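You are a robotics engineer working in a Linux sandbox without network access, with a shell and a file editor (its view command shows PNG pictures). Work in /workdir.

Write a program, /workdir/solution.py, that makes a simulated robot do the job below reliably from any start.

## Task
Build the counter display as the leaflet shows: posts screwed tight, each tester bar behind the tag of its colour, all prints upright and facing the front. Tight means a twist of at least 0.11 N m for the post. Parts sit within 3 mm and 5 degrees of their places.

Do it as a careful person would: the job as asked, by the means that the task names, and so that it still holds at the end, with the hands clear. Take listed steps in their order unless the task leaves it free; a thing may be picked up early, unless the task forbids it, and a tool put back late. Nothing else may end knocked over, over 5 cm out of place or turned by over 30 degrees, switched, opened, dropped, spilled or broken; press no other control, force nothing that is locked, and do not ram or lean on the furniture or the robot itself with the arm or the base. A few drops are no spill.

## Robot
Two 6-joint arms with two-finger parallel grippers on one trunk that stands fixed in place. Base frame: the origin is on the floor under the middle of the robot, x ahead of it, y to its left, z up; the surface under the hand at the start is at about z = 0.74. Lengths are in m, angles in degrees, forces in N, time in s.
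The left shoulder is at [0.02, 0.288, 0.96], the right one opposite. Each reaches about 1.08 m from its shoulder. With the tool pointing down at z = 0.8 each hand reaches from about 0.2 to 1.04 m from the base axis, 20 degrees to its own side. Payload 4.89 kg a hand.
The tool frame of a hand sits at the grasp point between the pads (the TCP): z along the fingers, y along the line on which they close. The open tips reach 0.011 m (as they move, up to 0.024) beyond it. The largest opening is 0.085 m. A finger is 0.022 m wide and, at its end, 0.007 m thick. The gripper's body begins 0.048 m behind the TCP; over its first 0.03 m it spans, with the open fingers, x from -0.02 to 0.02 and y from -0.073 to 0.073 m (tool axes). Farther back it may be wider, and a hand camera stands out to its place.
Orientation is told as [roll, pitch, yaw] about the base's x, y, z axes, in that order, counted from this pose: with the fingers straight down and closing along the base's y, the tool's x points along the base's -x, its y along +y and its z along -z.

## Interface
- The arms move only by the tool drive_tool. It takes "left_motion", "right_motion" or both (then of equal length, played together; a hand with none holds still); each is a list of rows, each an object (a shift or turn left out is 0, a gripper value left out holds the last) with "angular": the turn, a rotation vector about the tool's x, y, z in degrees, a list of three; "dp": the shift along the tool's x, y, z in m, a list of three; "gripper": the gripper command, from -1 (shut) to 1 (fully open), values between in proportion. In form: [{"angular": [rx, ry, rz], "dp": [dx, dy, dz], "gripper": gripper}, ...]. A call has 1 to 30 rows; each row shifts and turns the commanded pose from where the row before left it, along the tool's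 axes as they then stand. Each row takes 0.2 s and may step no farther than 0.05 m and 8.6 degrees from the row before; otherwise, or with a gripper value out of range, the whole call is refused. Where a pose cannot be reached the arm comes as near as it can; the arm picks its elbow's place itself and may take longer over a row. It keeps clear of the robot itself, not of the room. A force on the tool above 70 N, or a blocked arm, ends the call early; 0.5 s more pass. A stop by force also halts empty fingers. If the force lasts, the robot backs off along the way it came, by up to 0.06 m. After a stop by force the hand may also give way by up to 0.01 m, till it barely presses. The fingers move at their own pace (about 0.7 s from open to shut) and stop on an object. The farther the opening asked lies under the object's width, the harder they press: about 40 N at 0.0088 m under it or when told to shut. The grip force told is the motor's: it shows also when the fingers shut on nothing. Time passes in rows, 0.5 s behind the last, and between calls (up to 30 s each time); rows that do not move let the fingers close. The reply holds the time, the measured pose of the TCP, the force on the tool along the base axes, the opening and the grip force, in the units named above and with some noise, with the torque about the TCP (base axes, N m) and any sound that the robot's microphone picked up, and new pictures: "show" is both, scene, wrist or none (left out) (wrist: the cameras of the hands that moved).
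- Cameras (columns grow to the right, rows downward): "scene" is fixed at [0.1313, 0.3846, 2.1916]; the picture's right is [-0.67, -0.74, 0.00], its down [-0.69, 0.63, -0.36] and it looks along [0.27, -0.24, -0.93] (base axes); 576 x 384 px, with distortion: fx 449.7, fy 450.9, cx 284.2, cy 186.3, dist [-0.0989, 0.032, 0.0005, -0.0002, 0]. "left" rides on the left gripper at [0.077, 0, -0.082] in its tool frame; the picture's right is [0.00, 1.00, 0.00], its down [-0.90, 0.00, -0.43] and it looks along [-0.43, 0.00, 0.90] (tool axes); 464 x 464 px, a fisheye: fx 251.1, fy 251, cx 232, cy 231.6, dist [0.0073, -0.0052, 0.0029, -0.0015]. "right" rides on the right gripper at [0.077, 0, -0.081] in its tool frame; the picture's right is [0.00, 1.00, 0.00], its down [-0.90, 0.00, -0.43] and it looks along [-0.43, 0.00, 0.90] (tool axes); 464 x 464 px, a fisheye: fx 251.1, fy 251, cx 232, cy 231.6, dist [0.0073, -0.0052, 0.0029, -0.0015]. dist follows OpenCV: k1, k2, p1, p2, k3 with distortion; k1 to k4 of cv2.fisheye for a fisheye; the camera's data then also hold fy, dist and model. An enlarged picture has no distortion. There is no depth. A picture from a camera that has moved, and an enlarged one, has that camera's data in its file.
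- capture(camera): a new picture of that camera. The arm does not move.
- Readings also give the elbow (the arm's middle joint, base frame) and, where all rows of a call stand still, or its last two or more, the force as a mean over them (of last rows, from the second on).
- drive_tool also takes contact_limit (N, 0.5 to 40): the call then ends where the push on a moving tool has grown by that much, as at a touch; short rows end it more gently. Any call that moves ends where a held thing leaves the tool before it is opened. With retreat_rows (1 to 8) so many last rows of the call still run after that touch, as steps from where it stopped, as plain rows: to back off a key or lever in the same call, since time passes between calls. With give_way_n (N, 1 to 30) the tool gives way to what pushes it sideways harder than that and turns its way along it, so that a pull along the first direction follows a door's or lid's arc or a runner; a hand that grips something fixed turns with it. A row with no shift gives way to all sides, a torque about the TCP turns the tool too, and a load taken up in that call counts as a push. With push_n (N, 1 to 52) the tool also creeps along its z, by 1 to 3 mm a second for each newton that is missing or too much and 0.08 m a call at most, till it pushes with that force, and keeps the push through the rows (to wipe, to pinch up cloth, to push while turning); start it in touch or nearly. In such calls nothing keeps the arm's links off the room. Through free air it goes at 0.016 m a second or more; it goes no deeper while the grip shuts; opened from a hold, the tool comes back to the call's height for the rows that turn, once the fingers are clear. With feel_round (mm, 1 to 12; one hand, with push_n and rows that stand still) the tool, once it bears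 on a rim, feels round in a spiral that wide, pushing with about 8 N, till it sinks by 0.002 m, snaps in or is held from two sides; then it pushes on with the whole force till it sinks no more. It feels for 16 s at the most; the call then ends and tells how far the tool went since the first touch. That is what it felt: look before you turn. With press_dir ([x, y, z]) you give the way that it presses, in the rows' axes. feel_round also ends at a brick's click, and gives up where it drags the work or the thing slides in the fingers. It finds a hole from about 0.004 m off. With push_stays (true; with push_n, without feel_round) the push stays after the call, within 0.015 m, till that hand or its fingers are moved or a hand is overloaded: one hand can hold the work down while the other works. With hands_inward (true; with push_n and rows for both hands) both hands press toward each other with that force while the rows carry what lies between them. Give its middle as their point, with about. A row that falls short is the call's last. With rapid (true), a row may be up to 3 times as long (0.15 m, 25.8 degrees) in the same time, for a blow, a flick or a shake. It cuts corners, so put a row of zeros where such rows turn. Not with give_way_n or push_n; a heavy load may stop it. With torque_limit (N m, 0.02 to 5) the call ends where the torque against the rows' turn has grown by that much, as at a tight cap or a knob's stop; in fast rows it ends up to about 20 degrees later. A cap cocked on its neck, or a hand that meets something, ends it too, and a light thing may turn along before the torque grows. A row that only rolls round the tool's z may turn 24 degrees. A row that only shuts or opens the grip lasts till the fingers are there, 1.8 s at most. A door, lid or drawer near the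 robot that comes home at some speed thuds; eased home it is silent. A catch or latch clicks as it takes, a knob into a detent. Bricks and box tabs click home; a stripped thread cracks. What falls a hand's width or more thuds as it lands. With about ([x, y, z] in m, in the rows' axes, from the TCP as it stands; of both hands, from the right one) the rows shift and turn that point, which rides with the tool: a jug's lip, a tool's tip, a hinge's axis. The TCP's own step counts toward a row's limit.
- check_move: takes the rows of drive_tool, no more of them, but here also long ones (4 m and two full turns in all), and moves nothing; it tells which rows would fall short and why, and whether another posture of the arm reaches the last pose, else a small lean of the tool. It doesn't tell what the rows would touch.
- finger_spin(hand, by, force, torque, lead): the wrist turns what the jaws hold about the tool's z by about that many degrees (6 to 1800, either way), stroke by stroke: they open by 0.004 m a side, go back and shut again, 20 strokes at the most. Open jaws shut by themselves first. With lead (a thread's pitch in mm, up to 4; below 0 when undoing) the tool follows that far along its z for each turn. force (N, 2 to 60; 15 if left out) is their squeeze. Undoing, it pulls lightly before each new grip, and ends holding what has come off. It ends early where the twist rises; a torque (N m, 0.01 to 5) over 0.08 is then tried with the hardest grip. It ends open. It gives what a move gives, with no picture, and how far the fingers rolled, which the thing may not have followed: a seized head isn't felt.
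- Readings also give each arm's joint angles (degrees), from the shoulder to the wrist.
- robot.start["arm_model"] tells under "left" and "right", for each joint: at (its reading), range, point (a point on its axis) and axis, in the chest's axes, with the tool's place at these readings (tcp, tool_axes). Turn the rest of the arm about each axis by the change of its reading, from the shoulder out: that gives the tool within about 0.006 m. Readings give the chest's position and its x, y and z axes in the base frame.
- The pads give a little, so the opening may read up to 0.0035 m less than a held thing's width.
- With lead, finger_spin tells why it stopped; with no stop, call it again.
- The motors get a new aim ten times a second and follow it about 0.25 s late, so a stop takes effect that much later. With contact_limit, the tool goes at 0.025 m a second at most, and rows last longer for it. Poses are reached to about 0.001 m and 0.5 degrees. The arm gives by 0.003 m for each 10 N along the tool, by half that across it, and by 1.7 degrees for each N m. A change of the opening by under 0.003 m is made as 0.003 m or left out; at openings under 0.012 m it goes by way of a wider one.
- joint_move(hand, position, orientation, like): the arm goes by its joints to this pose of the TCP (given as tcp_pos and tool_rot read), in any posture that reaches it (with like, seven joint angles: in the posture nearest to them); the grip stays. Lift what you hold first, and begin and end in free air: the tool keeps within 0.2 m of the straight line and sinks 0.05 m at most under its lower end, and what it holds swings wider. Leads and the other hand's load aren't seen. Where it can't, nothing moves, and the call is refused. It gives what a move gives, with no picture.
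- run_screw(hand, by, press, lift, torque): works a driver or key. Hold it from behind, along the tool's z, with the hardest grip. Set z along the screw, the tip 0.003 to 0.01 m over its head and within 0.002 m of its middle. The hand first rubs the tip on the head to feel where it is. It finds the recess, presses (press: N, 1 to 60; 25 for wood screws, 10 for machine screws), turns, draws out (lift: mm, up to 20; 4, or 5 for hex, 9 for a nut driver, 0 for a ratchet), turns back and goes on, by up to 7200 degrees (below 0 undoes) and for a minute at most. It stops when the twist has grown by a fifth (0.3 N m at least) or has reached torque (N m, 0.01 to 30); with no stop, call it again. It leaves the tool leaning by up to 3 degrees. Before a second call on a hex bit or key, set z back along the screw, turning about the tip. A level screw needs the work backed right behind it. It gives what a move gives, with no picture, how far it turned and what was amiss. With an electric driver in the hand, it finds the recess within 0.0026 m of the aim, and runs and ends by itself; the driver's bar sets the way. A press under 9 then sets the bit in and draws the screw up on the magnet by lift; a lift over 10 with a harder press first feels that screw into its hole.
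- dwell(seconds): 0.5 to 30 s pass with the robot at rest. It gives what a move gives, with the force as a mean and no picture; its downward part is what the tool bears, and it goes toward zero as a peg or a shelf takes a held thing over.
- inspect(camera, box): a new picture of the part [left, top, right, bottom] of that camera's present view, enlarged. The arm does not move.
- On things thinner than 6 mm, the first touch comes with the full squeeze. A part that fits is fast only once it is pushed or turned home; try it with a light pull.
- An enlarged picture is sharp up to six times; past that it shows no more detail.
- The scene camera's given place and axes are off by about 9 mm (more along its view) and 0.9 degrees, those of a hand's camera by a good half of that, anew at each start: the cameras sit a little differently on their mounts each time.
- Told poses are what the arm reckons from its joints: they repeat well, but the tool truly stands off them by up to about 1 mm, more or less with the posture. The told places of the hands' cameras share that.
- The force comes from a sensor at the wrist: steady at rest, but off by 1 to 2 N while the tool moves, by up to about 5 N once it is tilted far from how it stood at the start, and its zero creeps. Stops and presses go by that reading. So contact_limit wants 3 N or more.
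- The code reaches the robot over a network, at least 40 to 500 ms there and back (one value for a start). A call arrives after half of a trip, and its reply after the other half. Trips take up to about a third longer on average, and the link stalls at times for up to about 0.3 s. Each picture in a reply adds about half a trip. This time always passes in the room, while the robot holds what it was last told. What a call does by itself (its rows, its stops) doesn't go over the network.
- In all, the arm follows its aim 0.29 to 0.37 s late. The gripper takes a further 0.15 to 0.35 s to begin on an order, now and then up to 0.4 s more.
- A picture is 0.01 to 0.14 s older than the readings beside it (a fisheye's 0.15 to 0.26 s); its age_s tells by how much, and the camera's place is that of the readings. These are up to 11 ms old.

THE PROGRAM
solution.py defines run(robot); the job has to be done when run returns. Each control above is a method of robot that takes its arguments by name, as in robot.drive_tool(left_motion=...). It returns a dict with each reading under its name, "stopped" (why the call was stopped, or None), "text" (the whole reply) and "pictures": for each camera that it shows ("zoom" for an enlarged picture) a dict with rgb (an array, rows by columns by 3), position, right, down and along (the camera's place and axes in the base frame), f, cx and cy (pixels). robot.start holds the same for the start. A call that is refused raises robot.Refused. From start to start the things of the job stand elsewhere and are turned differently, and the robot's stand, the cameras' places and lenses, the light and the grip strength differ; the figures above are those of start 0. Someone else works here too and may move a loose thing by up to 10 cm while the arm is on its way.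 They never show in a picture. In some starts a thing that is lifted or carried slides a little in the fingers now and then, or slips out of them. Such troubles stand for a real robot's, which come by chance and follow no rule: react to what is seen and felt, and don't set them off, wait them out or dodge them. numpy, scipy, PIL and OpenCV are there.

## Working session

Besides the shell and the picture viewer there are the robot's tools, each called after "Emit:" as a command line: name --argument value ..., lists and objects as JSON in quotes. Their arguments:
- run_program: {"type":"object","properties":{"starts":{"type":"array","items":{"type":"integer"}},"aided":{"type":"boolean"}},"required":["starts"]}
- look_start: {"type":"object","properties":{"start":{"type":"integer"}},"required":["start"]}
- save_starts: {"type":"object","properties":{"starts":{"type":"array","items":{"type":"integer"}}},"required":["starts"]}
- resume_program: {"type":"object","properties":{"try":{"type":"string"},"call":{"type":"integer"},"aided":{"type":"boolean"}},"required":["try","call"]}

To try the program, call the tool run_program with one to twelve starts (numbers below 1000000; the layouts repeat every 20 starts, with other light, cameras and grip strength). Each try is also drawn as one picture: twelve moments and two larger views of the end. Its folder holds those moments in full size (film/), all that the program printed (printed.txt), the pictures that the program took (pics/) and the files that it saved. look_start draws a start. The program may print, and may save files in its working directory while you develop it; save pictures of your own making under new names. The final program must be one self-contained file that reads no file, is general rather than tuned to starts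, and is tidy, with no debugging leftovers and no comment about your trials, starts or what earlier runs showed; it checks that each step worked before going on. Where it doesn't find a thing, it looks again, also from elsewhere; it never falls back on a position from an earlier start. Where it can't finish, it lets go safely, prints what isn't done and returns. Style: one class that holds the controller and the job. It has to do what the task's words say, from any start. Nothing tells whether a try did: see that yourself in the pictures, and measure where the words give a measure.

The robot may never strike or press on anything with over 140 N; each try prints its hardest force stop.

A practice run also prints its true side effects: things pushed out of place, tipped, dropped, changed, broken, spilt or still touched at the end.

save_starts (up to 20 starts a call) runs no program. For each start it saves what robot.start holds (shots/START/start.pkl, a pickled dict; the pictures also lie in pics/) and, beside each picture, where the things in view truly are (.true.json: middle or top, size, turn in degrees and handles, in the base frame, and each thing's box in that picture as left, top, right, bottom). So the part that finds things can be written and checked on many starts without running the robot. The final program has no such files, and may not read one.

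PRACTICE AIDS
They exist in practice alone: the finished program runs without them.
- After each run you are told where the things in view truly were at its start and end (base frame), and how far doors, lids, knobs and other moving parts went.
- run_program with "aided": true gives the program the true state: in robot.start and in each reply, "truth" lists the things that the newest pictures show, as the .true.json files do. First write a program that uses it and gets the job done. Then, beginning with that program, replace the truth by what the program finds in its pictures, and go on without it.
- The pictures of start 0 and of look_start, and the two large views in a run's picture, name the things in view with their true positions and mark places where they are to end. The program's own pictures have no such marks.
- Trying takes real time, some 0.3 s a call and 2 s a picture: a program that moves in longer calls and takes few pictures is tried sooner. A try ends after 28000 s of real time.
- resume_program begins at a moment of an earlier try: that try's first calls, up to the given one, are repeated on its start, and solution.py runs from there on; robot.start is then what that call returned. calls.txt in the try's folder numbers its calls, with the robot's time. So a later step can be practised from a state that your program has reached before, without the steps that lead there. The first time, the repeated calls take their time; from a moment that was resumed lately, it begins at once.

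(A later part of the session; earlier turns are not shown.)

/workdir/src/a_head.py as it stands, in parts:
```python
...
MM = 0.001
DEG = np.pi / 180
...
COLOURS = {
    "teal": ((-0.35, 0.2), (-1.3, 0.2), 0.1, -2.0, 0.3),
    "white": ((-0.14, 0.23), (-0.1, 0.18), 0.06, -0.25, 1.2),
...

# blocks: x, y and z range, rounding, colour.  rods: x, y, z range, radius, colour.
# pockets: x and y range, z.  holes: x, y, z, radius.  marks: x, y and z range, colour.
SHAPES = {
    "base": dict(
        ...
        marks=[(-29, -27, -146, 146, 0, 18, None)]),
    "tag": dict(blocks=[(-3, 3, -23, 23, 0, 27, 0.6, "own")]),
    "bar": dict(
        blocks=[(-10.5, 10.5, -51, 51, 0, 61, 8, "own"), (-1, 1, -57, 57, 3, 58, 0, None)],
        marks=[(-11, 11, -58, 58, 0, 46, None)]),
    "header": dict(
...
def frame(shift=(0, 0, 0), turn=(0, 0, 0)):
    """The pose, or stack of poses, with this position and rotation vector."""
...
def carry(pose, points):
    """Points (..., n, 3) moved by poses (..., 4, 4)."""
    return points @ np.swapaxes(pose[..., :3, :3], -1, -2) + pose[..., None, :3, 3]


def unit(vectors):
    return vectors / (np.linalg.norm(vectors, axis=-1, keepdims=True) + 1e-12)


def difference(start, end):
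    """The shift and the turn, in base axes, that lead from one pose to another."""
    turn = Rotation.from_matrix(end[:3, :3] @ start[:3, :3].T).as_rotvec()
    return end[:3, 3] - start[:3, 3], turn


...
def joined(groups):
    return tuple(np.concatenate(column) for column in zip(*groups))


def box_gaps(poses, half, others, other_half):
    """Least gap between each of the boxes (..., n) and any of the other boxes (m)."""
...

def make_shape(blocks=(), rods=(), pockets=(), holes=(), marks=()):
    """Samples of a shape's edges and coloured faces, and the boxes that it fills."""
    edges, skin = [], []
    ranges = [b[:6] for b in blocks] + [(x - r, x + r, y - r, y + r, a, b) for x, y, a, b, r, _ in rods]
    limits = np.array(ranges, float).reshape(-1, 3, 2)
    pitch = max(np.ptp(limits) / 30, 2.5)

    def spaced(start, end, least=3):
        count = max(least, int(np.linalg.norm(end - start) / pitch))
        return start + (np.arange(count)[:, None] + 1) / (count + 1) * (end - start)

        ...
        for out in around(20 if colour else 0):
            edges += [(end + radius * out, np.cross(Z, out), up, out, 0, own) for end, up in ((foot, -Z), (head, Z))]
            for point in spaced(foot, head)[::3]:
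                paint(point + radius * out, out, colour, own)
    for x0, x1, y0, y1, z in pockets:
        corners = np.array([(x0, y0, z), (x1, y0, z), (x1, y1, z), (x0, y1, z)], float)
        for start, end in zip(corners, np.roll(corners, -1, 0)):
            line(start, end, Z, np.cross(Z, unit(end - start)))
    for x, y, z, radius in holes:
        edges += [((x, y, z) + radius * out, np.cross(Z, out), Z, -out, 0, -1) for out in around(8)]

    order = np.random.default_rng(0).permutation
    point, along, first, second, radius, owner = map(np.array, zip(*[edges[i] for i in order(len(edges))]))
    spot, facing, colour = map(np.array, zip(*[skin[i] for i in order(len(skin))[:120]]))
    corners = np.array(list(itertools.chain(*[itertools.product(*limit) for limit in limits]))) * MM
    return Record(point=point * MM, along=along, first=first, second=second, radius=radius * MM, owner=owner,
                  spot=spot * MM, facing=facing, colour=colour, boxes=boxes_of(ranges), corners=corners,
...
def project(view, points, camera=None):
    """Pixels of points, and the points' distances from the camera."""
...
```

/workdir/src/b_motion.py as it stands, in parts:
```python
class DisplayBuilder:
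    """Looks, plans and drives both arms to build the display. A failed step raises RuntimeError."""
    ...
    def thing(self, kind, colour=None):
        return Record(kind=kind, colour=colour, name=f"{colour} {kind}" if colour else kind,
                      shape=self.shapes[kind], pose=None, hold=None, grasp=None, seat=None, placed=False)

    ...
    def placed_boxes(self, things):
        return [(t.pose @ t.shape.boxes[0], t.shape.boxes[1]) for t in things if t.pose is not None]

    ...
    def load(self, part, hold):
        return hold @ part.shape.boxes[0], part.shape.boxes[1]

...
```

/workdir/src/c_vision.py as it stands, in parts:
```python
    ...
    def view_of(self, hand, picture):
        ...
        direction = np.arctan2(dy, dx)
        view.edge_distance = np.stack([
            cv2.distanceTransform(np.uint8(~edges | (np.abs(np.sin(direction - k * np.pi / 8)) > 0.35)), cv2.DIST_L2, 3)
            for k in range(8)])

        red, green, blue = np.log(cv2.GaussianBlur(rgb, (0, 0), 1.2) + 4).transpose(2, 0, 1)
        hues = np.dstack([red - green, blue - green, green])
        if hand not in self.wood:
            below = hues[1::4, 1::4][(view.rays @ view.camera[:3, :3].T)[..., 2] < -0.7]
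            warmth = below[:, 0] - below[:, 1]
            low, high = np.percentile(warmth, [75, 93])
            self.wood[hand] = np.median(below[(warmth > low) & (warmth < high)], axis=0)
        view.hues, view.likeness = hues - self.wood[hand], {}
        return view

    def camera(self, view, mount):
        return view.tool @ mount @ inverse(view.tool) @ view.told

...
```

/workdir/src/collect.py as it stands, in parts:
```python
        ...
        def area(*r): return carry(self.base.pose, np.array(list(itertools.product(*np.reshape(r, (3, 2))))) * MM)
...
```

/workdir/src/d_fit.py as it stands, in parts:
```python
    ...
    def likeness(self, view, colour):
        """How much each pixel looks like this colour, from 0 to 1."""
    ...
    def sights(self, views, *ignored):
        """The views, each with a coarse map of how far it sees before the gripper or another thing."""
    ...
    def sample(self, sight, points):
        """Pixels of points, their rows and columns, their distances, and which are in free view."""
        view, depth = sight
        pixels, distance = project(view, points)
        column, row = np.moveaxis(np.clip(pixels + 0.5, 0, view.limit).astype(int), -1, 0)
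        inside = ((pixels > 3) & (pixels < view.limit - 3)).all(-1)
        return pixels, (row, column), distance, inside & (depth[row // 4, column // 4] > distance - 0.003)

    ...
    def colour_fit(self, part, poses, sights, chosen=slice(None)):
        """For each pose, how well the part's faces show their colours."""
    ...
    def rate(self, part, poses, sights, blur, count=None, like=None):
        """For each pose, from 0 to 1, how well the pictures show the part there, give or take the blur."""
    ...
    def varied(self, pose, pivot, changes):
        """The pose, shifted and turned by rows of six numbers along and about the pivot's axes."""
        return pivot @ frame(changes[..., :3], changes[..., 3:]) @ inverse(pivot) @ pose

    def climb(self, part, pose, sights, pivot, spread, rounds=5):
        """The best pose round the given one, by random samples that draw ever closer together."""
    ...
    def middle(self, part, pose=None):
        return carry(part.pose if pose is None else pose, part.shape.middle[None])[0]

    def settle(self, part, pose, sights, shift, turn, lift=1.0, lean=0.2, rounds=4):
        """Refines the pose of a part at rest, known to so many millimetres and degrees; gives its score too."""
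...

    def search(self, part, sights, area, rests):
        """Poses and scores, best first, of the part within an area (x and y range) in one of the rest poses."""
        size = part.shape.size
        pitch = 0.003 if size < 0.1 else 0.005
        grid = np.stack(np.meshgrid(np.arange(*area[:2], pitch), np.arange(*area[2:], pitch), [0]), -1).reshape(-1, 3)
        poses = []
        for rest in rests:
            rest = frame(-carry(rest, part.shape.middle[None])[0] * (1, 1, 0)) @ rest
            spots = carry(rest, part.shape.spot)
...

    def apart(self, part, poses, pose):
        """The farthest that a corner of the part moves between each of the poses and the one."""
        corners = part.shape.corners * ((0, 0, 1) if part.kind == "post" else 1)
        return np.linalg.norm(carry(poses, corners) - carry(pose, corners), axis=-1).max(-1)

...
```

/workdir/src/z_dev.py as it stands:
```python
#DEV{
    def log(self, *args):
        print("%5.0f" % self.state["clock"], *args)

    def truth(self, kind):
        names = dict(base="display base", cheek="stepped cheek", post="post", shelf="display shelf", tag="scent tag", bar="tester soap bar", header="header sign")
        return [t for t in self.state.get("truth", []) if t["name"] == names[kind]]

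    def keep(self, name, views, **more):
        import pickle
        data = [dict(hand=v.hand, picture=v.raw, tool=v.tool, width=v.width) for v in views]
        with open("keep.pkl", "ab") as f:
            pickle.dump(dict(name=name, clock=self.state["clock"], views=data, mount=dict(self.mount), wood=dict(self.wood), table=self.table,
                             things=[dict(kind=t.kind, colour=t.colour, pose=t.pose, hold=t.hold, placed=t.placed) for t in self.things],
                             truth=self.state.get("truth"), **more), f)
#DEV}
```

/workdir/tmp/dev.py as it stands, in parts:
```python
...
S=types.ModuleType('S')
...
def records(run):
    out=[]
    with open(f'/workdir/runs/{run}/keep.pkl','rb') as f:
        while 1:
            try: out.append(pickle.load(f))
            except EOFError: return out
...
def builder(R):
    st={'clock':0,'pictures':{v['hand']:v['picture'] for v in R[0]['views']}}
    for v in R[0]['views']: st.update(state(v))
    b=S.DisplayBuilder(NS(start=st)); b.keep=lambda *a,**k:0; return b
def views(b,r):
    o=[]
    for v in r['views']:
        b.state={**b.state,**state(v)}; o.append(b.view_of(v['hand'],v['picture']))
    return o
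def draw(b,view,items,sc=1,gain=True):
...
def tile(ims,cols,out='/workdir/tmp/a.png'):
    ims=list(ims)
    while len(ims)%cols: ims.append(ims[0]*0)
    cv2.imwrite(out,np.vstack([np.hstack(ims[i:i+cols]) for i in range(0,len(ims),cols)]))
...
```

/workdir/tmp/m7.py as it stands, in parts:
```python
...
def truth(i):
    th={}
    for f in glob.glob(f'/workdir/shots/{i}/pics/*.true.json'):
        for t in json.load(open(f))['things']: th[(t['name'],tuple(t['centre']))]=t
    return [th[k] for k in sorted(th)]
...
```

```bash
cd /workdir/tmp; python - <<'E'
p='../src/c_vision.py'; s=open(p).read()
a=s.index("            below = hues"); b=s.index("        view.hues, view.likeness")
s=s[:a]+'''            below = hues[1::4, 1::4][(view.rays @ view.camera[:3, :3].T)[..., 2] < -0.6]
            bright = below[below[:, 2] > np.median(below[:, 2])]
            warmth = bright[:, 0] - bright[:, 1]
            self.wood[hand] = np.median(bright[warmth > np.percentile(warmth, 65)], axis=0)
'''+s[b:]
open(p,'w').write(s)
E
python t6.py | grep -v True
cat > t8.py <<'E'
from dev import *
from m7 import truth
for i in range(20):
    st=pickle.load(open(f'../shots/{i}/start.pkl','rb')); b=S.DisplayBuilder(NS(start=st))
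    bp=np.array([t for t in truth(i) if t['name']=='tester soap bar'][0]['centre'])+[.15,.255,0]; bp[2]=.74; b.base.pose=S.frame(bp); o=[]
    for v in b.first_view.values():
        s=b.sights([v],b.base)[0]; sp=S.carry(b.base.pose,b.base.shape.spot[b.base.shape.facing[:,2]>.5]); _,at,d,free=b.sample(s,sp)
        o+=[round(free.mean(),2),np.median(v.hues[at][free],0) if free.any() else None,b.wood[v.hand]]
    print(i,*o)
E
python t8.py
```

```text
charcoal bar   -0.15 -0.14 -0.13  0.26  0.29  0.31 -0.77 -0.66 -0.36 | -0.18 -0.16 -0.14  0.23  0.27  0.30 -0.84 -0.66 -0.29 | -0.18 -0.16 -0.14  0.28  0.32  0.35 -0.79 -0.59 -0.13
charcoal tag   -0.14 -0.13 -0.12  0.25  0.27  0.28 -1.31 -0.88 -0.83 | -0.18 -0.16 -0.14  0.26  0.28  0.29 -1.42 -0.91 -0.87 | -0.18 -0.16 -0.15  0.29  0.31  0.32 -1.12 -0.89 -0.86
mint bar       -0.92 -0.83 -0.59  0.23  0.24  0.25 -0.08 -0.02  0.01 | -0.90 -0.80 -0.51  0.19  0.19  0.20 -0.07 -0.05  0.06 | -0.95 -0.86 -0.58  0.23  0.24  0.24 -0.03  0.09  0.15
mint tag       -0.95 -0.71 -0.54 -0.05  0.12  0.22 -1.33 -0.73 -0.13 | -0.90 -0.61 -0.50 -0.05  0.12  0.18 -1.39 -0.88 -0.16 | -0.98 -0.69 -0.55 -0.04  0.14  0.22 -1.50 -0.89 -0.12
oat bar        -0.05 -0.04 -0.03 -0.03  0.01  0.04 -0.15 -0.10 -0.06 | -0.05 -0.05 -0.04 -0.03 -0.01  0.02 -0.14 -0.12 -0.08 | -0.05 -0.04 -0.04 -0.00  0.02  0.05 -0.09  0.02  0.06
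oat tag        -0.04  0.06  0.17 -0.37 -0.18  0.03 -1.13 -0.80 -0.16 | -0.05  0.06  0.16 -0.33 -0.15  0.04 -1.34 -0.95 -0.14 | -0.05  0.06  0.13 -0.33 -0.15  0.06 -1.26 -0.94 -0.12
rose bar        0.10  0.19  0.24  0.30  0.35  0.37 -0.62 -0.27 -0.13 |  0.06  0.17  0.22  0.27  0.31  0.33 -0.80 -0.25 -0.09 |  0.10  0.19  0.24  0.33  0.36  0.38 -0.69 -0.26  0.02
rose tag        0.20  0.21  0.21  0.33  0.34  0.35 -0.31 -0.30 -0.28 |  0.19  0.19  0.20  0.29  0.30  0.31 -0.34 -0.32 -0.28 |  0.20  0.21  0.21  0.33  0.35  0.35 -0.31 -0.23 -0.15
teal base      -0.84 -0.64 -0.47  0.19  0.22  0.23 -0.53 -0.35 -0.23 | -0.89 -0.63 -0.45  0.19  0.20  0.21 -0.50 -0.33 -0.21 | -0.91 -0.67 -0.48  0.22  0.23  0.25 -0.53 -0.31 -0.22
teal header    -0.73 -0.53 -0.49  0.21  0.23  0.23 -0.50 -0.42 -0.38 | -1.31 -0.92 -0.49  0.13  0.17  0.19 -1.89 -1.56 -0.63 | -1.24 -0.66 -0.09  0.16  0.21  0.24 -1.72 -0.54 -0.31
white header   -0.12 -0.12 -0.12  0.25  0.25  0.25  0.06  0.10  0.10 | -0.13 -0.13 -0.12  0.18  0.18  0.19  0.07  0.11  0.15 | -0.14 -0.13 -0.12  0.24  0.24  0.25  0.21  0.27  0.31
white shelf    -0.12 -0.11 -0.11  0.21  0.24  0.25 -0.27 -0.02  0.14 | -0.12 -0.11 -0.11  0.19  0.20  0.20 -0.23  0.05  0.20 | -0.13 -0.12 -0.11  0.21  0.23  0.23 -0.37 -0.06  0.12
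wood cheek      0.10  0.18  0.33 -0.53 -0.33 -0.20 -1.43 -0.82 -0.47 |  0.06  0.22  0.34 -0.43 -0.34 -0.11 -1.70 -0.99 -0.30 |  0.08  0.21  0.32 -0.47 -0.33 -0.13 -1.61 -1.00 -0.35
wood post       0.09  0.14  0.21 -0.40 -0.31 -0.21 -0.94 -0.69 -0.44 |  0.06  0.13  0.19 -0.34 -0.25 -0.18 -1.05 -0.76 -0.43 |  0.07  0.14  0.20 -0.33 -0.24 -0.15 -1.02 -0.72 -0.42
0 1.0 [-0.46  0.22 -0.09] [ 0.11 -0.26  4.88] 0.65 [-0.72  0.22 -0.25] [ 0.13 -0.28  4.93]
1 1.0 [-0.48  0.23 -0.11] [ 0.08 -0.24  5.01] 0.93 [-0.72  0.23 -0.12] [ 0.08 -0.24  5.  ]
2 0.98 [-0.62  0.23 -0.2 ] [ 0.11 -0.3   5.04] 0.42 [-0.78  0.24 -0.31] [ 0.03 -0.2   4.92]
3 1.0 [-0.48  0.22 -0.1 ] [ 0.08 -0.2   4.87] 0.36 [-0.73  0.22 -0.12] [ 0.05 -0.17  4.94]
4 1.0 [-0.58  0.21 -0.17] [ 0.08 -0.22  5.07] 0.73 [-0.65  0.21 -0.16] [ 0.16 -0.26  4.98]
5 0.96 [-0.57  0.21 -0.15] [ 0.12 -0.24  4.95] 0.76 [-0.65  0.21 -0.15] [ 0.1  -0.21  5.08]
6 1.0 [-0.38  0.21 -0.08] [ 0.17 -0.26  5.05] 0.93 [-0.61  0.2  -0.18] [ 0.14 -0.25  5.08]
7 1.0 [-0.54  0.21 -0.11] [ 0.08 -0.18  4.99] 0.96 [-0.73  0.21 -0.28] [ 0.07 -0.16  5.1 ]
8 0.98 [-0.54  0.22 -0.22] [ 0.07 -0.22  4.98] 0.98 [-0.76  0.22 -0.3 ] [ 0.05 -0.21  5.12]
9 1.0 [-0.41  0.2  -0.1 ] [ 0.14 -0.27  5.18] 0.95 [-0.6   0.21 -0.17] [ 0.14 -0.26  5.03]
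10 1.0 [-0.42  0.22 -0.09] [ 0.1  -0.27  4.86] 0.51 [-0.69  0.22 -0.15] [ 0.11 -0.3   4.97]
11 1.0 [-0.44  0.24 -0.09] [ 0.16 -0.3   4.88] 0.87 [-0.69  0.23 -0.23] [ 0.12 -0.27  5.01]
12 0.69 [-0.58  0.2  -0.17] [ 0.08 -0.17  4.95] 0.95 [-0.63  0.2  -0.14] [ 0.08 -0.2   5.03]
13 0.93 [-0.43  0.21 -0.1 ] [ 0.11 -0.26  4.85] 0.27 [-0.62  0.21 -0.16] [ 0.1  -0.25  4.88]
14 1.0 [-0.47  0.21 -0.13] [ 0.14 -0.36  5.06] 0.85 [-0.67  0.22 -0.19] [ 0.14 -0.3   4.9 ]
15 1.0 [-0.43  0.21 -0.09] [ 0.1  -0.27  4.94] 0.69 [-0.64  0.22 -0.2 ] [ 0.09 -0.25  5.08]
16 1.0 [-0.43  0.24 -0.09] [ 0.11 -0.27  4.92] 0.8 [-0.69  0.23 -0.2 ] [ 0.17 -0.31  4.93]
17 0.95 [-0.48  0.22 -0.12] [ 0.08 -0.26  4.88] 0.47 [-0.69  0.24 -0.17] [ 0.12 -0.3   4.94]
18 1.0 [-0.55  0.22 -0.16] [ 0.11 -0.23  4.97] 0.93 [-0.71  0.22 -0.15] [ 0.08 -0.2   4.93]
19 0.95 [-0.6   0.24 -0.17] [ 0.17 -0.29  4.84] 0.78 [-0.74  0.24 -0.35] [ 0.12 -0.26  5.07]
```

```bash
cd /workdir/tmp; python - <<'E'
p='../src/a_head.py'; s=open(p).read()
a=s.index('    "teal": (('); b=s.index("}\n\n# blocks")
s=s[:a]+'''    "teal": ((-0.38, 0.21), (-1.3, 0.17), 0.08, -2.0, 0.1),
    "white": ((-0.11, 0.19), (-0.14, 0.25), 0.05, -0.15, 1.0),
    "wood": ((0.06, -0.12), (0.35, -0.5), 0.08, -1.8, -0.25),
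    "mint": ((-0.5, 0.18), (-1.1, 0.2), 0.09, -0.9, 0.3),
    "rose": ((0.1, 0.3), (0.3, 0.38), 0.07, -1.1, 0.2),
    "oat": ((-0.05, 0.04), (-0.03, -0.04), 0.05, -0.7, 0.3),
    "charcoal": ((-0.13, 0.24), (-0.18, 0.33), 0.05, -2.5, -0.55),
'''+s[b:]
s=s.replace('''"tag": dict(blocks=[(-3, 3, -23, 23, 0, 27, 0.6, "own")]),''','''"tag": dict(blocks=[(-3, 3, -23, 23, 0, 27, 0.6, "own")], marks=[(-4, 4, -24, 24, 0, 14, None)]),''')
open(p,'w').write(s)
E
cat > t8.py <<'E'
from dev import *
from m7 import truth
for i in range(20):
    st=pickle.load(open(f'../shots/{i}/start.pkl','rb')); b=S.DisplayBuilder(NS(start=st))
    bp=np.array([t for t in truth(i) if t['name']=='tester soap bar'][0]['centre'])+[.15,.255,0]; bp[2]=.74; t=time.time()
    V=sorted(b.first_view.values(),key=lambda v:v.hand)[:1]
    F=b.search(b.base,b.sights(V,b.base),(.3,1,-.4,.5),[S.frame([0,0,.74])])
    print(i,round(time.time()-t,1),*[f'{s:.2f} {((p[:3,3]-bp)*1000).round()} {np.degrees(np.arctan2(p[1,0],p[0,0])):.0f};' for p,s in F[:4]])
E
python t8.py
```

```text
0 2.3 0.81 [-1. -4. -6.] -0; 0.67 [-2. -4. -5.] 179; 0.65 [-6. -4. -1.] 0; 0.64 [-3. -2. -3.] -1;
1 2.4 0.80 [ 5. -1. -3.] -0; 0.74 [ 5. -1. -1.] 0; 0.74 [ 5. -1. -1.] 0; 0.70 [ 5. -1. -3.] -180;
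2 2.4 0.80 [5. 4. 1.] 0; 0.80 [5. 4. 1.] 0; 0.80 [5. 5. 1.] 0; 0.79 [5. 5. 2.] 1;
3 2.2 0.77 [-6. -6.  3.] -0; 0.77 [-6. -6.  4.] -0; 0.69 [-6. -6.  3.] 180; 0.69 [-6. -6.  3.] 180;
4 2.4 0.75 [-4. -2.  3.] 0; 0.73 [-2. -2.  4.] 0; 0.67 [-4. -2.  3.] 180; 0.64 [-3. -2.  3.] 180;
5 2.5 0.70 [ 2.  2. -1.] 0; 0.69 [0. 2. 1.] 0; 0.69 [ 1.  2. -0.] 0; 0.69 [0. 3. 1.] 0;
6 2.3 0.82 [-19. -15.   0.] -1; 0.81 [-19. -15.   0.] -1; 0.71 [-19. -15.   0.] 179; 0.70 [-19. -15.   1.] 179;
7 2.2 0.78 [-6.  3.  3.] -0; 0.77 [-7.  3.  3.] -0; 0.68 [-7.  3.  4.] 180; 0.65 [-7.  3.  2.] 180;
8 2.3 0.75 [ 2. 10.  1.] 1; 0.74 [ 3. 10.  1.] 0; 0.74 [ 1. 10.  2.] 1; 0.65 [2. 9. 1.] -179;
9 2.3 0.79 [  6. -11.  -6.] 0; 0.77 [  6. -11.  -6.] 0; 0.69 [  5. -10.  -4.] 0; 0.68 [  6. -12.  -5.] 180;
10 2.3 0.81 [-2.  1. -5.] -0; 0.75 [-2.  2. -3.] -0; 0.69 [-4.  2. -2.] -0; 0.68 [-2.  2. -5.] 180;
11 2.3 0.74 [-3. -1. -5.] 1; 0.73 [-4. -2. -4.] -0; 0.71 [-5. -2. -3.] 1; 0.71 [-7. -2. -1.] -0;
12 2.2 0.41 [ 9. 32.  1.] 0; 0.41 [ 8. 57.  2.] -180; 0.41 [10. 32.  1.] -180; 0.40 [ 9. 56.  1.] -180;
13 2.4 0.70 [ 4. -7. -1.] 0; 0.69 [-1. -7.  2.] -0; 0.68 [ 6. -6. -3.] 0; 0.67 [ 1. -6.  2.] -0;
14 2.3 0.77 [ 1. -7. -4.] -0; 0.74 [ 1. -6. -1.] -0; 0.70 [ 0. -6. -1.] -0; 0.66 [ 1. -6. -3.] 179;
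15 2.2 0.66 [-1. -3. -4.] 0; 0.62 [ 2. -0. -5.] 1; 0.61 [-1.  5. -2.] -0; 0.60 [-1. -5.  1.] 0;
16 2.2 0.78 [ 2. -5.  0.] -0; 0.77 [ 2. -5. -0.] 0; 0.76 [ 3. -6. -1.] -0; 0.69 [ 3. -5. -1.] 180;
17 2.2 0.67 [-4. -2. -6.] -1; 0.66 [-4. -2. -5.] 0; 0.66 [-5. -1. -4.] -0; 0.62 [-4. -1. -4.] 1;
18 2.3 0.79 [-2. -3. -3.] 0; 0.78 [-3. -3. -3.] 0; 0.78 [-3. -2. -2.] 1; 0.75 [-2. -2. -1.] 1;
19 2.5 0.68 [ 3. -2.  1.] 0; 0.68 [ 3. -1.  1.] 0; 0.67 [-3. -1.  5.] 0; 0.65 [-2. -1.  3.] -0;
```

```bash
cd /workdir/tmp; python - <<'E'
p='../src/d_fit.py'; s=open(p).read()
a=s.index('    def search('); b=s.index("    def apart(")
s=s[:a]+'''    def guesses(self, part, sights, area, rest):
        """Poses on a grid over the area, turned every way, where the pictures show the part's colour."""
        shape = part.shape
        pitch = 0.003 if shape.size < 0.1 else 0.005
        grid = np.stack(np.meshgrid(np.arange(*area[:2], pitch), np.arange(*area[2:], pitch), [0]), -1).reshape(-1, 3)
        rest = frame(-self.middle(part, rest) * (1, 1, 0)) @ rest
        spots = carry(rest, shape.spot)
        radius = np.linalg.norm(spots[:, :2], axis=1)
        core = spots[radius < radius.min() + 0.012][:10]
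        alike, seen = 0, 0.5
        for sight in sights:
            image = cv2.dilate(self.likeness(sight[0], part.colour or shape.colour[0]), np.ones((5, 5)))
            _, at, _, free = self.sample(sight, grid[:, None] + core)
            alike, seen = alike + (image[at] * free).sum(1), seen + free.sum(1)
        places = grid[np.argsort(-alike / seen)[:min(3000, (alike / seen > 0.2).sum() + 1)]]
        turns = 1 if radius.max() < 0.012 else int(shape.size * 180) + 12
        return (frame(places)[:, None] @ frame(turn=np.arange(turns)[:, None] / turns * 2 * np.pi * Z) @ rest).reshape(-1, 4, 4)

    def search(self, part, sights, area, rests):
        """The best pose and its score for a part lying free in an area (x and y range) in one of the rest poses."""
        known = self.placed_boxes([t for t in self.things if t is not part])
        poses = np.concatenate([self.guesses(part, sights, area, rest) for rest in rests])

        def vacant(poses, slack):
            if not known:
                return poses
            return poses[box_gaps(poses[:, None] @ part.shape.boxes[0], part.shape.boxes[1], *joined(known)).min(1) > -slack]

        def best(poses, count, measure):
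            values = [measure(poses[i:i + 4000]) for i in range(0, len(poses), 4000)]
            return poses[np.argsort(-np.concatenate([[], *values]))[:count]]

        poses = best(poses, 40000, lambda some: self.colour_fit(part, some, sights, slice(12)))
        poses = best(poses, 12000, lambda some: self.colour_fit(part, some, sights, slice(40)))
        poses = vacant(best(poses, 3000, lambda some: self.rate(part, some, sights, 0.003, 90)), 0.006)
        lean, found = 0 if part is self.base else 2, []
        while len(poses) and len(found) < 10:
            spread = [0.003, 0.003, 0.003, lean * DEG, lean * DEG, 0.008 / part.shape.size]
            pose = self.climb(part, poses[0], sights, frame(self.middle(part, poses[0])), spread, 3)
            found.append((pose, self.rate(part, pose[None], sights, 1.5 * MM, like=pose)[0]))
            poses = poses[self.apart(part, poses, poses[0]) > 0.012]
        result = None, 0
        for pose, _ in sorted(found, key=lambda entry: -entry[1])[:3]:
            for axis in (0 * Z, Z, Y):
                flipped = self.varied(pose, pose @ frame(part.shape.middle), np.array([0, 0, 0, *np.pi * axis]))
                if any(flipped[2, :3] @ rest[2, :3] > 0.9 for rest in rests):
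                    fit = self.settle(part, flipped, sights, 1.5, 1, 1.5, lean)
                    if fit[1] > result[1] and len(vacant(fit[0][None], 0.003)):
                        result = fit
        return result

'''+s[b:]
open(p,'w').write(s)
E
cat > t9.py <<'E'
from dev import *
def rest(p,turn,z):
    r=S.frame(turn=np.radians(turn)); return S.frame([0,0,z-S.carry(r,p.shape.corners)[:,2].min()])@r
ims=[]
for run in('017_start28','017_start32','017_start36'):
    R=records(run); b=builder(R); D=pickle.load(open(run+'.pkl','rb')); b.mount=D['mount']; b.base.pose=D['things'][0][2]; bx,by,_=b.base.pose[:3,3]
    P=[b.thing(k,c) for k,c,_ in D['things'][1:]]; b.things+=P; T=[(k,c,q) for k,c,q in D['things'][1:]]
    for name,area,kinds in(('left',(-.25,.15,.16,.55),('shelf','cheek')),('goods',(-.22,.1,-.5,-.17),('post','bar','tag')),('header',(0,.35,-.5,-.1),('header',))):
        V=views(b,[r for r in R if r['name']==name][0])
        for k in kinds:
            for p in P:
                if p.kind!=k: continue
                t=time.time(); rests=[rest(p,[0,0,0],.747)]+([rest(p,[0,s*97,0],.743) for s in(1,-1)] if k=='header' else [])
                q,sc=b.search(p,b.sights(V,p),np.array(area)+[bx,bx,by,by],rests); p.pose=q
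                e=min([((b.middle(p,q)-b.middle(p,u))*1000,np.degrees(S.difference(u,q)[1])) for kk,c,u in T if (kk,c)==(k,p.colour)],key=lambda e:np.linalg.norm(e[0]))
                print('%-13s %.2f %.1fs'%(p.name,sc,time.time()-t),e[0].round(1),e[1].round())
            x=b.thing(k,p.colour); q,sc=b.search(x,b.sights(V,x),np.array(area)+[bx,bx,by,by],rests); print('      extra %.2f'%sc)
E
python t9.py
```

```text
shelf         0.75 6.3s [-0.   0.  -0.2] [ 0.  0. -0.]
shelf         0.74 5.4s [-0.  -0.   0.1] [ 0. -0. -0.]
      extra 0.00
cheek         0.65 5.3s [-0.1  0.1  0.1] [ 0. -0.  0.]
cheek         0.51 5.4s [-0.  -0.  -0.1] [ 0. -0.  0.]
      extra 0.20
post          0.68 3.0s [ 0. -0.  0.] [  0.   0. 176.]
post          0.62 2.8s [-0.   0.   0.1] [-0. -0. -2.]
      extra 0.18
oat bar       0.77 5.3s [-0.  -0.5 -0.1] [ -2.   3. 180.]
mint bar      0.69 3.8s [ 1.   0.6 -1.5] [ -3.   0. 179.]
charcoal bar  0.63 4.5s [-0.2 -0.1  1.5] [   2.    1. -180.]
rose bar      0.69 3.5s [ 0.3  3.  -0.2] [-1. -1. -1.]
      extra 0.00
charcoal tag  0.29 4.8s [-31.9 110.1  -0.2] [   5.   -2. -180.]
rose tag      0.65 3.6s [-1.2 -0.2 -0.3] [ 10.   1. 179.]
oat tag       0.37 5.5s [-24.5 173.2  -4.9] [  3.   9. -89.]
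mint tag      0.63 3.9s [ 2.9 -0.9 -0.1] [-21.   3. 178.]
      extra 0.00
header        0.32 6.3s [-38.3   0.5  36.3] [-129.  -12. -125.]
      extra 0.09
shelf         0.80 5.0s [-0.   0.1 -0.1] [0. 0. 0.]
shelf         0.74 5.9s [-0. -0.  0.] [-0. -0.  0.]
      extra 0.00
cheek         0.62 5.5s [-0.  -0.  -0.2] [-0. -0. -0.]
cheek         0.49 4.7s [ 0.  -0.   0.1] [-0. -0. -0.]
      extra 0.00
post          0.70 3.5s [-0.  0. -0.] [0. 0. 1.]
post          0.68 3.6s [ 0.   0.  -0.1] [   0.    0. -180.]
      extra 0.17
oat bar       0.76 4.4s [ 0.  -0.3 -0. ] [-3. -0. -0.]
mint bar      0.76 4.3s [ 0.6  1.4 -1.1] [ -3.   3. 178.]
charcoal bar  0.67 5.2s [-0.1 -0.2  1.5] [   2.    0. -180.]
rose bar      0.69 4.1s [-0.5 -1.5  1.5] [ -4.   2. 180.]
      extra 0.25
charcoal tag  0.38 4.3s [-23.5  93.4  -7.2] [ -6.  -0. 179.]
rose tag      0.62 2.7s [-1.5 -0.  -0.5] [ -10.    0. -180.]
oat tag       0.33 4.3s [116.  172.4  -1.2] [ 2. -8. 90.]
mint tag      0.64 2.8s [ 0.6 -0.1 -0.3] [   4.    1. -179.]
      extra 0.00
header        0.64 5.0s [-0.4 -0.4  2. ] [-0. -0. -0.]
      extra 0.10
shelf         0.80 5.7s [ 0.  0. -0.] [0. 0. 0.]
shelf         0.78 5.4s [0. 0. 0.] [ 0. -0. -0.]
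      extra 0.00
cheek         0.66 4.9s [-0.  0.  0.] [-0.  0. -0.]
cheek         0.54 5.0s [-0.  -0.  -0.5] [-0.  0.  0.]
      extra 0.32
post          0.73 2.5s [ 0. -0.  0.] [  0.   0. 176.]
post          0.70 2.4s [0.  0.  0.1] [   0.   -0. -177.]
      extra 0.20
oat bar       0.77 4.3s [-0.  -0.8 -0.2] [-3. -1.  0.]
mint bar      0.72 4.1s [ 0.6 -2.8  0.4] [ 3. -1.  1.]
charcoal bar  0.61 4.3s [-0.3  1.7  1.5] [-2. -1.  0.]
rose bar      0.68 3.6s [-0.8 -4.7  1.5] [ 4. -1.  2.]
      extra 0.27
charcoal tag  0.37 4.5s [-24.2 103.2  -7.2] [-2. -2. -0.]
rose tag      0.67 3.0s [-0.6 -0.2 -0.4] [  6.   1. 180.]
oat tag       0.27 4.3s [-159.6   47.6   -1.1] [ 6.  3. -0.]
mint tag      0.62 4.2s [ 0.7 -0.4 -0.1] [ -5.   1. 180.]
      extra 0.00
header        0.67 5.8s [0.  0.  0.1] [-0.  0.  0.]
      extra 0.00
```

```bash
cd /workdir/tmp; cat > t10.py <<'E'
from dev import *
ims=[]
for run,name,i in(('017_start28','goods',0),('017_start32','goods',0),('017_start36','header',1),('017_start32','base',3)):
    R=records(run); b=builder(R); D=pickle.load(open(run+'.pkl','rb')); b.mount=D['mount']
    P=[]
    for k,c,q in D['things'][1:]: p=b.thing(k,c); p.pose=q; P.append(p)
    b.base.pose=D['things'][0][2]; b.things+=P
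    v=views(b,[r for r in R if r['name']==name][-1])[i]
    im=draw(b,v,[(p,p.pose) for p in P if p.kind in('bar',) and i==0],3)
    pts=np.vstack([S.carry(p.pose,p.shape.corners) for p in P if p.kind in('bar','tag')]); u=(463-S.project(v,pts)[0])*3
    c=np.clip((u.min(0)+u.max(0))/2-350,0,1392-700).astype(int); ims.append(im[c[1]:c[1]+700,c[0]:c[0]+700])
tile(ims[:2],2)
E
python t10.py; ls ../runs/01[0-4]_start0/pics | head -80 | tr '\n' ' '
```

```text
../runs/010_start0/pics: 000_left.json 000_left.png 000_right.json 000_right.png 000_scene.json 000_scene.png 006_left.json 006_left.png 006_right.json 006_right.png 008_zoom.json 008_zoom.png 010_left.json 010_left.png 010_right.json 010_right.png 011_zoom.json 011_zoom.png 013_left.json 013_left.png 013_right.json 013_right.png 015_zoom.json 015_zoom.png 017_left.json 017_left.png 017_right.json 017_right.png 019_zoom.json 019_zoom.png  ../runs/011_start0/pics: 000_left.json 000_left.png 000_right.json 000_right.png 000_scene.json 000_scene.png 010_zoom.json 010_zoom.png 022_zoom.json 022_zoom.png 028_left.json 028_left.png 039_zoom.json 039_zoom.png 051_zoom.json 051_zoom.png 057_left.json 057_left.png 075_zoom.json 075_zoom.png 080_zoom.json 080_zoom.png 085_right.json 085_right.png 088_right.json 088_right.png 091_right.json 091_right.png  ../runs/012_start0/pics: 092_right.json 092_right.png 119_right.json 119_right.png 122_right.json 122_right.png 141_left.json 141_left.png 145_left.json 145_left.png 166_left.json 166_left.png 170_left.json 170_left.png  ../runs/013_start0/pics: 188_right.json 
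```

View /workdir/tmp/a.png

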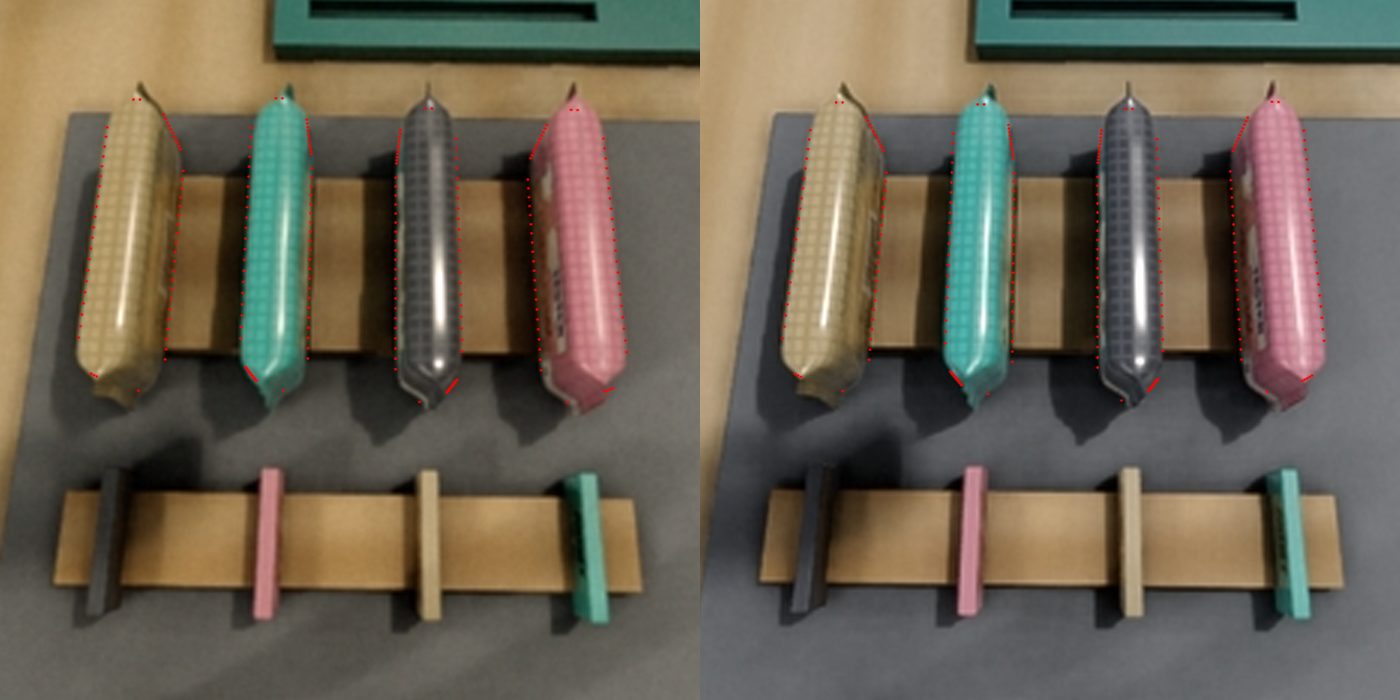

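```bash
cd /workdir; python - <<'E'
import glob,cv2,numpy as np
fs=[f for r in ('005','006','007','008','009','010','013','014') for f in sorted(glob.glob(f'runs/{r}_start0/pics/*zoom.png'))]
print(len(fs)); ims=[]
for f in fs[:63]:
    im=cv2.resize(cv2.imread(f)[::-1,::-1],(160,160),interpolation=cv2.INTER_AREA); cv2.putText(im,f[5:8]+'/'+f.split('/')[-1][:3],(2,12),0,.45,(0,255,255),1); ims.append(im)
while len(ims)%9: ims.append(ims[0]*0)
cv2.imwrite('tmp/a.png',np.vstack([np.hstack(ims[i:i+9]) for i in range(0,len(ims),9)]))
E
```

```text
30
```

View /workdir/tmp/a.png

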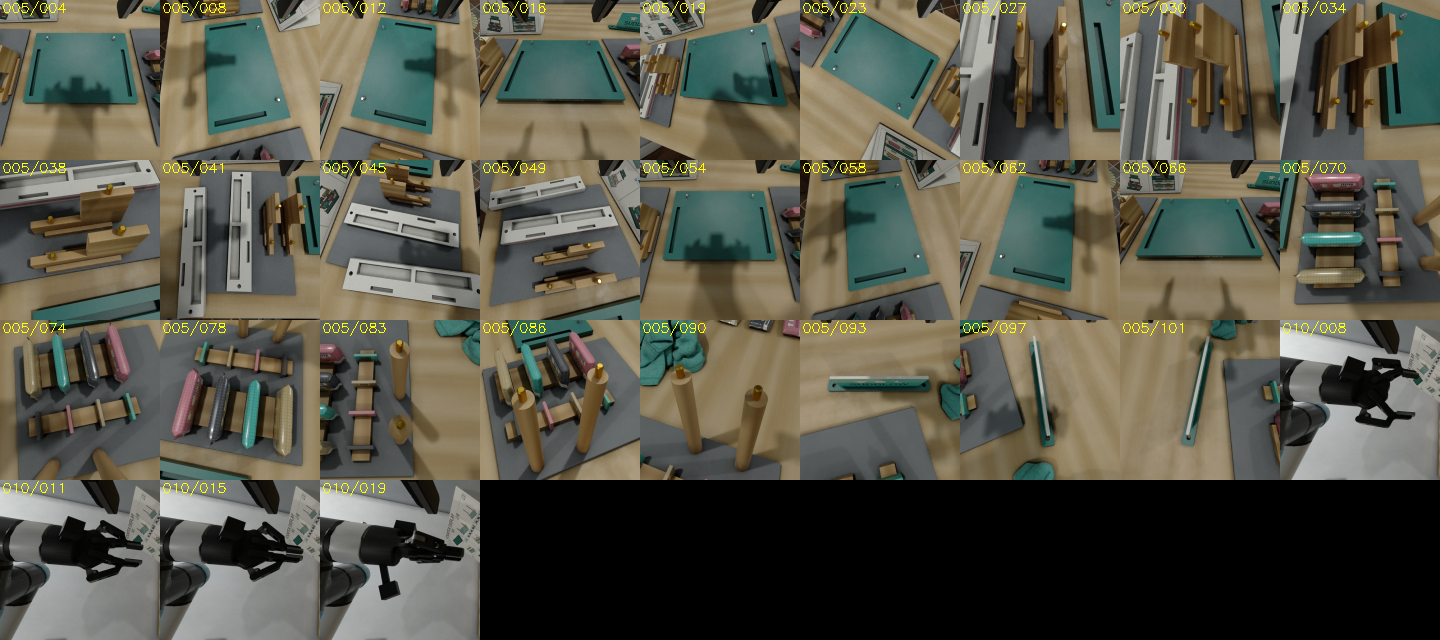

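```bash
cd /workdir/tmp; python - <<'E'
p='../src/d_fit.py'; s=open(p).read()
s=s.replace('''            image = cv2.dilate(self.likeness(sight[0], part.colour or shape.colour[0]), np.ones((5, 5)))
            _, at, _, free = self.sample(sight, grid[:, None] + core)
''','''            _, at, distance, free = self.sample(sight, grid[:, None] + core)
            image = np.max([self.likeness(sight[0], part.colour or colour) for colour in set(shape.colour)], axis=0)
            span = int(shape.size * sight[0].focal[0] / np.median(distance)) + 1
            image = cv2.dilate(image, np.ones((5, 5))) * (1 - 0.7 * cv2.blur(image, (span, span)))
''')
s=s.replace('''        poses = best(poses, 40000, lambda some: self.colour_fit(part, some, sights, slice(12)))
        poses = best(poses, 12000, lambda some: self.colour_fit(part, some, sights, slice(40)))
''','''        poses = best(poses, 60000 if part.shape.size < 0.1 else 25000, lambda some: self.colour_fit(part, some, sights, slice(14)))
        poses = best(poses, 6000, lambda some: self.rate(part, some, sights, 0.004, 30))
''')
a=s.index("        lean, found = 0 if"); b=s.index("    def apart(")
s=s[:a]+'''        lean, found = 2.5 * (part.kind in ("header", "shelf")), []
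        while len(poses) and len(found) < 10:
            spread = [0.003, 0.003, 0.003, lean * DEG, lean * DEG, 0.008 / part.shape.size]
            pose = self.climb(part, poses[0], sights, frame(self.middle(part, poses[0])), spread, 3)
            found.append((pose, self.rate(part, pose[None], sights, 1.5 * MM, like=pose)[0]))
            poses = poses[self.apart(part, poses, poses[0]) > 0.012]
        result = None, 0
        for pose, _ in sorted(found, key=lambda entry: -entry[1])[:3]:
            for axis in (0 * Z, Z, Y):
                flipped = self.varied(pose, pose @ frame(part.shape.middle), np.array([0, 0, 0, *np.pi * axis]))
                if any(flipped[2, :3] @ rest[2, :3] > 0.9 for rest in rests):
                    fit = self.settle(part, flipped, sights, 1.5, 1, 1.5, max(lean, 0.1))
                    if fit[1] > result[1] and len(vacant(fit[0][None], 0.003)):
                        result = fit
        return result

'''+s[b:]
open(p,'w').write(s)
p='../src/a_head.py'; s=open(p).read()
s=s.replace('''        blocks=[(-10.5, 10.5, -51, 51, 0, 61, 8, "own"), (-1, 1, -57, 57, 3, 58, 0, None)],
        marks=[(-11, 11, -58, 58, 0, 46, None)]),''','''        blocks=[(-10.5, 10.5, -49, 49, 0, 61, 8, "own"), (-0.6, 0.6, -57, 57, 3, 58, 0, "own")],
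        tapers=[(10, 42, 1, 52, 57, 5)],
        marks=[(-11, 11, -58, 58, 0, 46, None), (-1, 1, -58, 58, 0, 60, None)]),''')
s=s.replace("holes=(), marks=()):","holes=(), tapers=(), marks=()):")
s=s.replace('''    for x, y, z, radius in holes:''','''    for (x0, y0, x1, y1, z, radius), sx, sy in itertools.product(tapers, (1, -1), (1, -1)):
        out = unit(np.array([sx * (y1 - y0), sy * (x0 - x1), 0]))
        ends = np.array([(sx * x0, sy * y0, z), (sx * x1, sy * y1, z)]) - radius * (out + Z)
        edges += [(point, unit(ends[1] - ends[0]), Z, out, radius, 0) for point in spaced(*ends, 6)]
    for x, y, z, radius in holes:''')
s=s.replace("# pockets: x and y range, z.  holes: x, y, z, radius.  marks: x, y and z range, colour.","# pockets: x and y range, z.  holes: x, y, z, radius.  marks: x, y and z range, colour.\n# tapers: a rounded edge from one x and y to another at all four corners, its z, its rounding.")
open(p,'w').write(s)
E
python t9.py | grep -v -e shelf -e post -e 'extra 0.[01]'
```

```text
cheek         0.65 4.3s [-0.   0.1  0.1] [-0. -0. -0.]
cheek         0.51 4.2s [-0.  -0.1 -0.2] [ 0. -0.  0.]
      extra 0.21
oat bar       0.55 3.9s [ 0.1 -2.   0.7] [ 0.  0. -0.]
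mint bar      0.58 3.2s [ 0.3 -1.2  5.6] [ 0.  0. -1.]
charcoal bar  0.49 3.8s [-0.   2.8  0.4] [0. 0. 0.]
rose bar      0.56 3.0s [-0.   1.3  0.1] [   1.    1. -179.]
charcoal tag  0.54 4.7s [-0.   0.  -0.1] [   1.   -0. -180.]
rose tag      0.60 2.6s [ 0.1 -0.   0.4] [  -2.   -0. -180.]
oat tag       0.62 4.7s [-0.1  0.   0.1] [-0.  0.  0.]
mint tag      0.54 2.7s [-0.   0.1 -0.2] [ -1.  -0. 180.]
header        0.79 5.2s [ 0.   0.  -0.1] [ 0. -0. -0.]
cheek         0.62 4.2s [ 0.  -0.  -0.1] [-0.  0. -0.]
cheek         0.49 4.1s [ 0.   0.  -0.1] [ 0. -0.  0.]
oat bar       0.54 4.0s [ 0.1 -2.5  0.9] [ 0.  0. -0.]
mint bar      0.61 3.2s [-0.1  0.4  5.5] [ -0.   0. 178.]
charcoal bar  0.52 3.8s [0.  2.7 0.9] [   0.    1. -179.]
rose bar      0.58 2.9s [-0.5 -1.8  0.9] [   2.    0. -179.]
charcoal tag  0.55 4.8s [-0.  -0.   0.2] [   1.    0. -180.]
rose tag      0.57 2.6s [-0.  -0.  -0.1] [  1.  -0. 180.]
oat tag       0.64 5.9s [-0. -0.  0.] [   1.   -0. -180.]
mint tag      0.60 3.4s [ 0.1 -0.  -0.1] [   1.   -0. -180.]
header        0.64 4.7s [-0.3 -0.3  1.4] [-0. -0. -0.]
cheek         0.66 4.5s [-0.   0.1  0.2] [-0. -0. -0.]
cheek         0.53 4.4s [ 0.  -0.1 -0.7] [-0. -0.  0.]
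      extra 0.21
oat bar       0.53 3.8s [ 0.1 -3.6  0.4] [ -1.   0. 180.]
mint bar      0.55 3.7s [ 0.3 -1.6  5.2] [  0.   0. 179.]
charcoal bar  0.47 3.8s [-0.4  2.9  1.3] [-0. -0.  1.]
rose bar      0.54 3.3s [-0.9 -1.8  1.8] [-0.  0.  2.]
charcoal tag  0.58 4.9s [-0.   0.1  0.4] [   0.   -0. -180.]
rose tag      0.64 2.7s [ 0.  -0.   0.3] [  -1.    0. -180.]
oat tag       0.59 5.1s [-0.   0.   0.2] [0. 0. 0.]
mint tag      0.59 3.2s [-0.1  0.1  0.6] [ -0.   0. 180.]
header        0.67 4.8s [0.  0.  0.1] [-0.  0.  0.]
```

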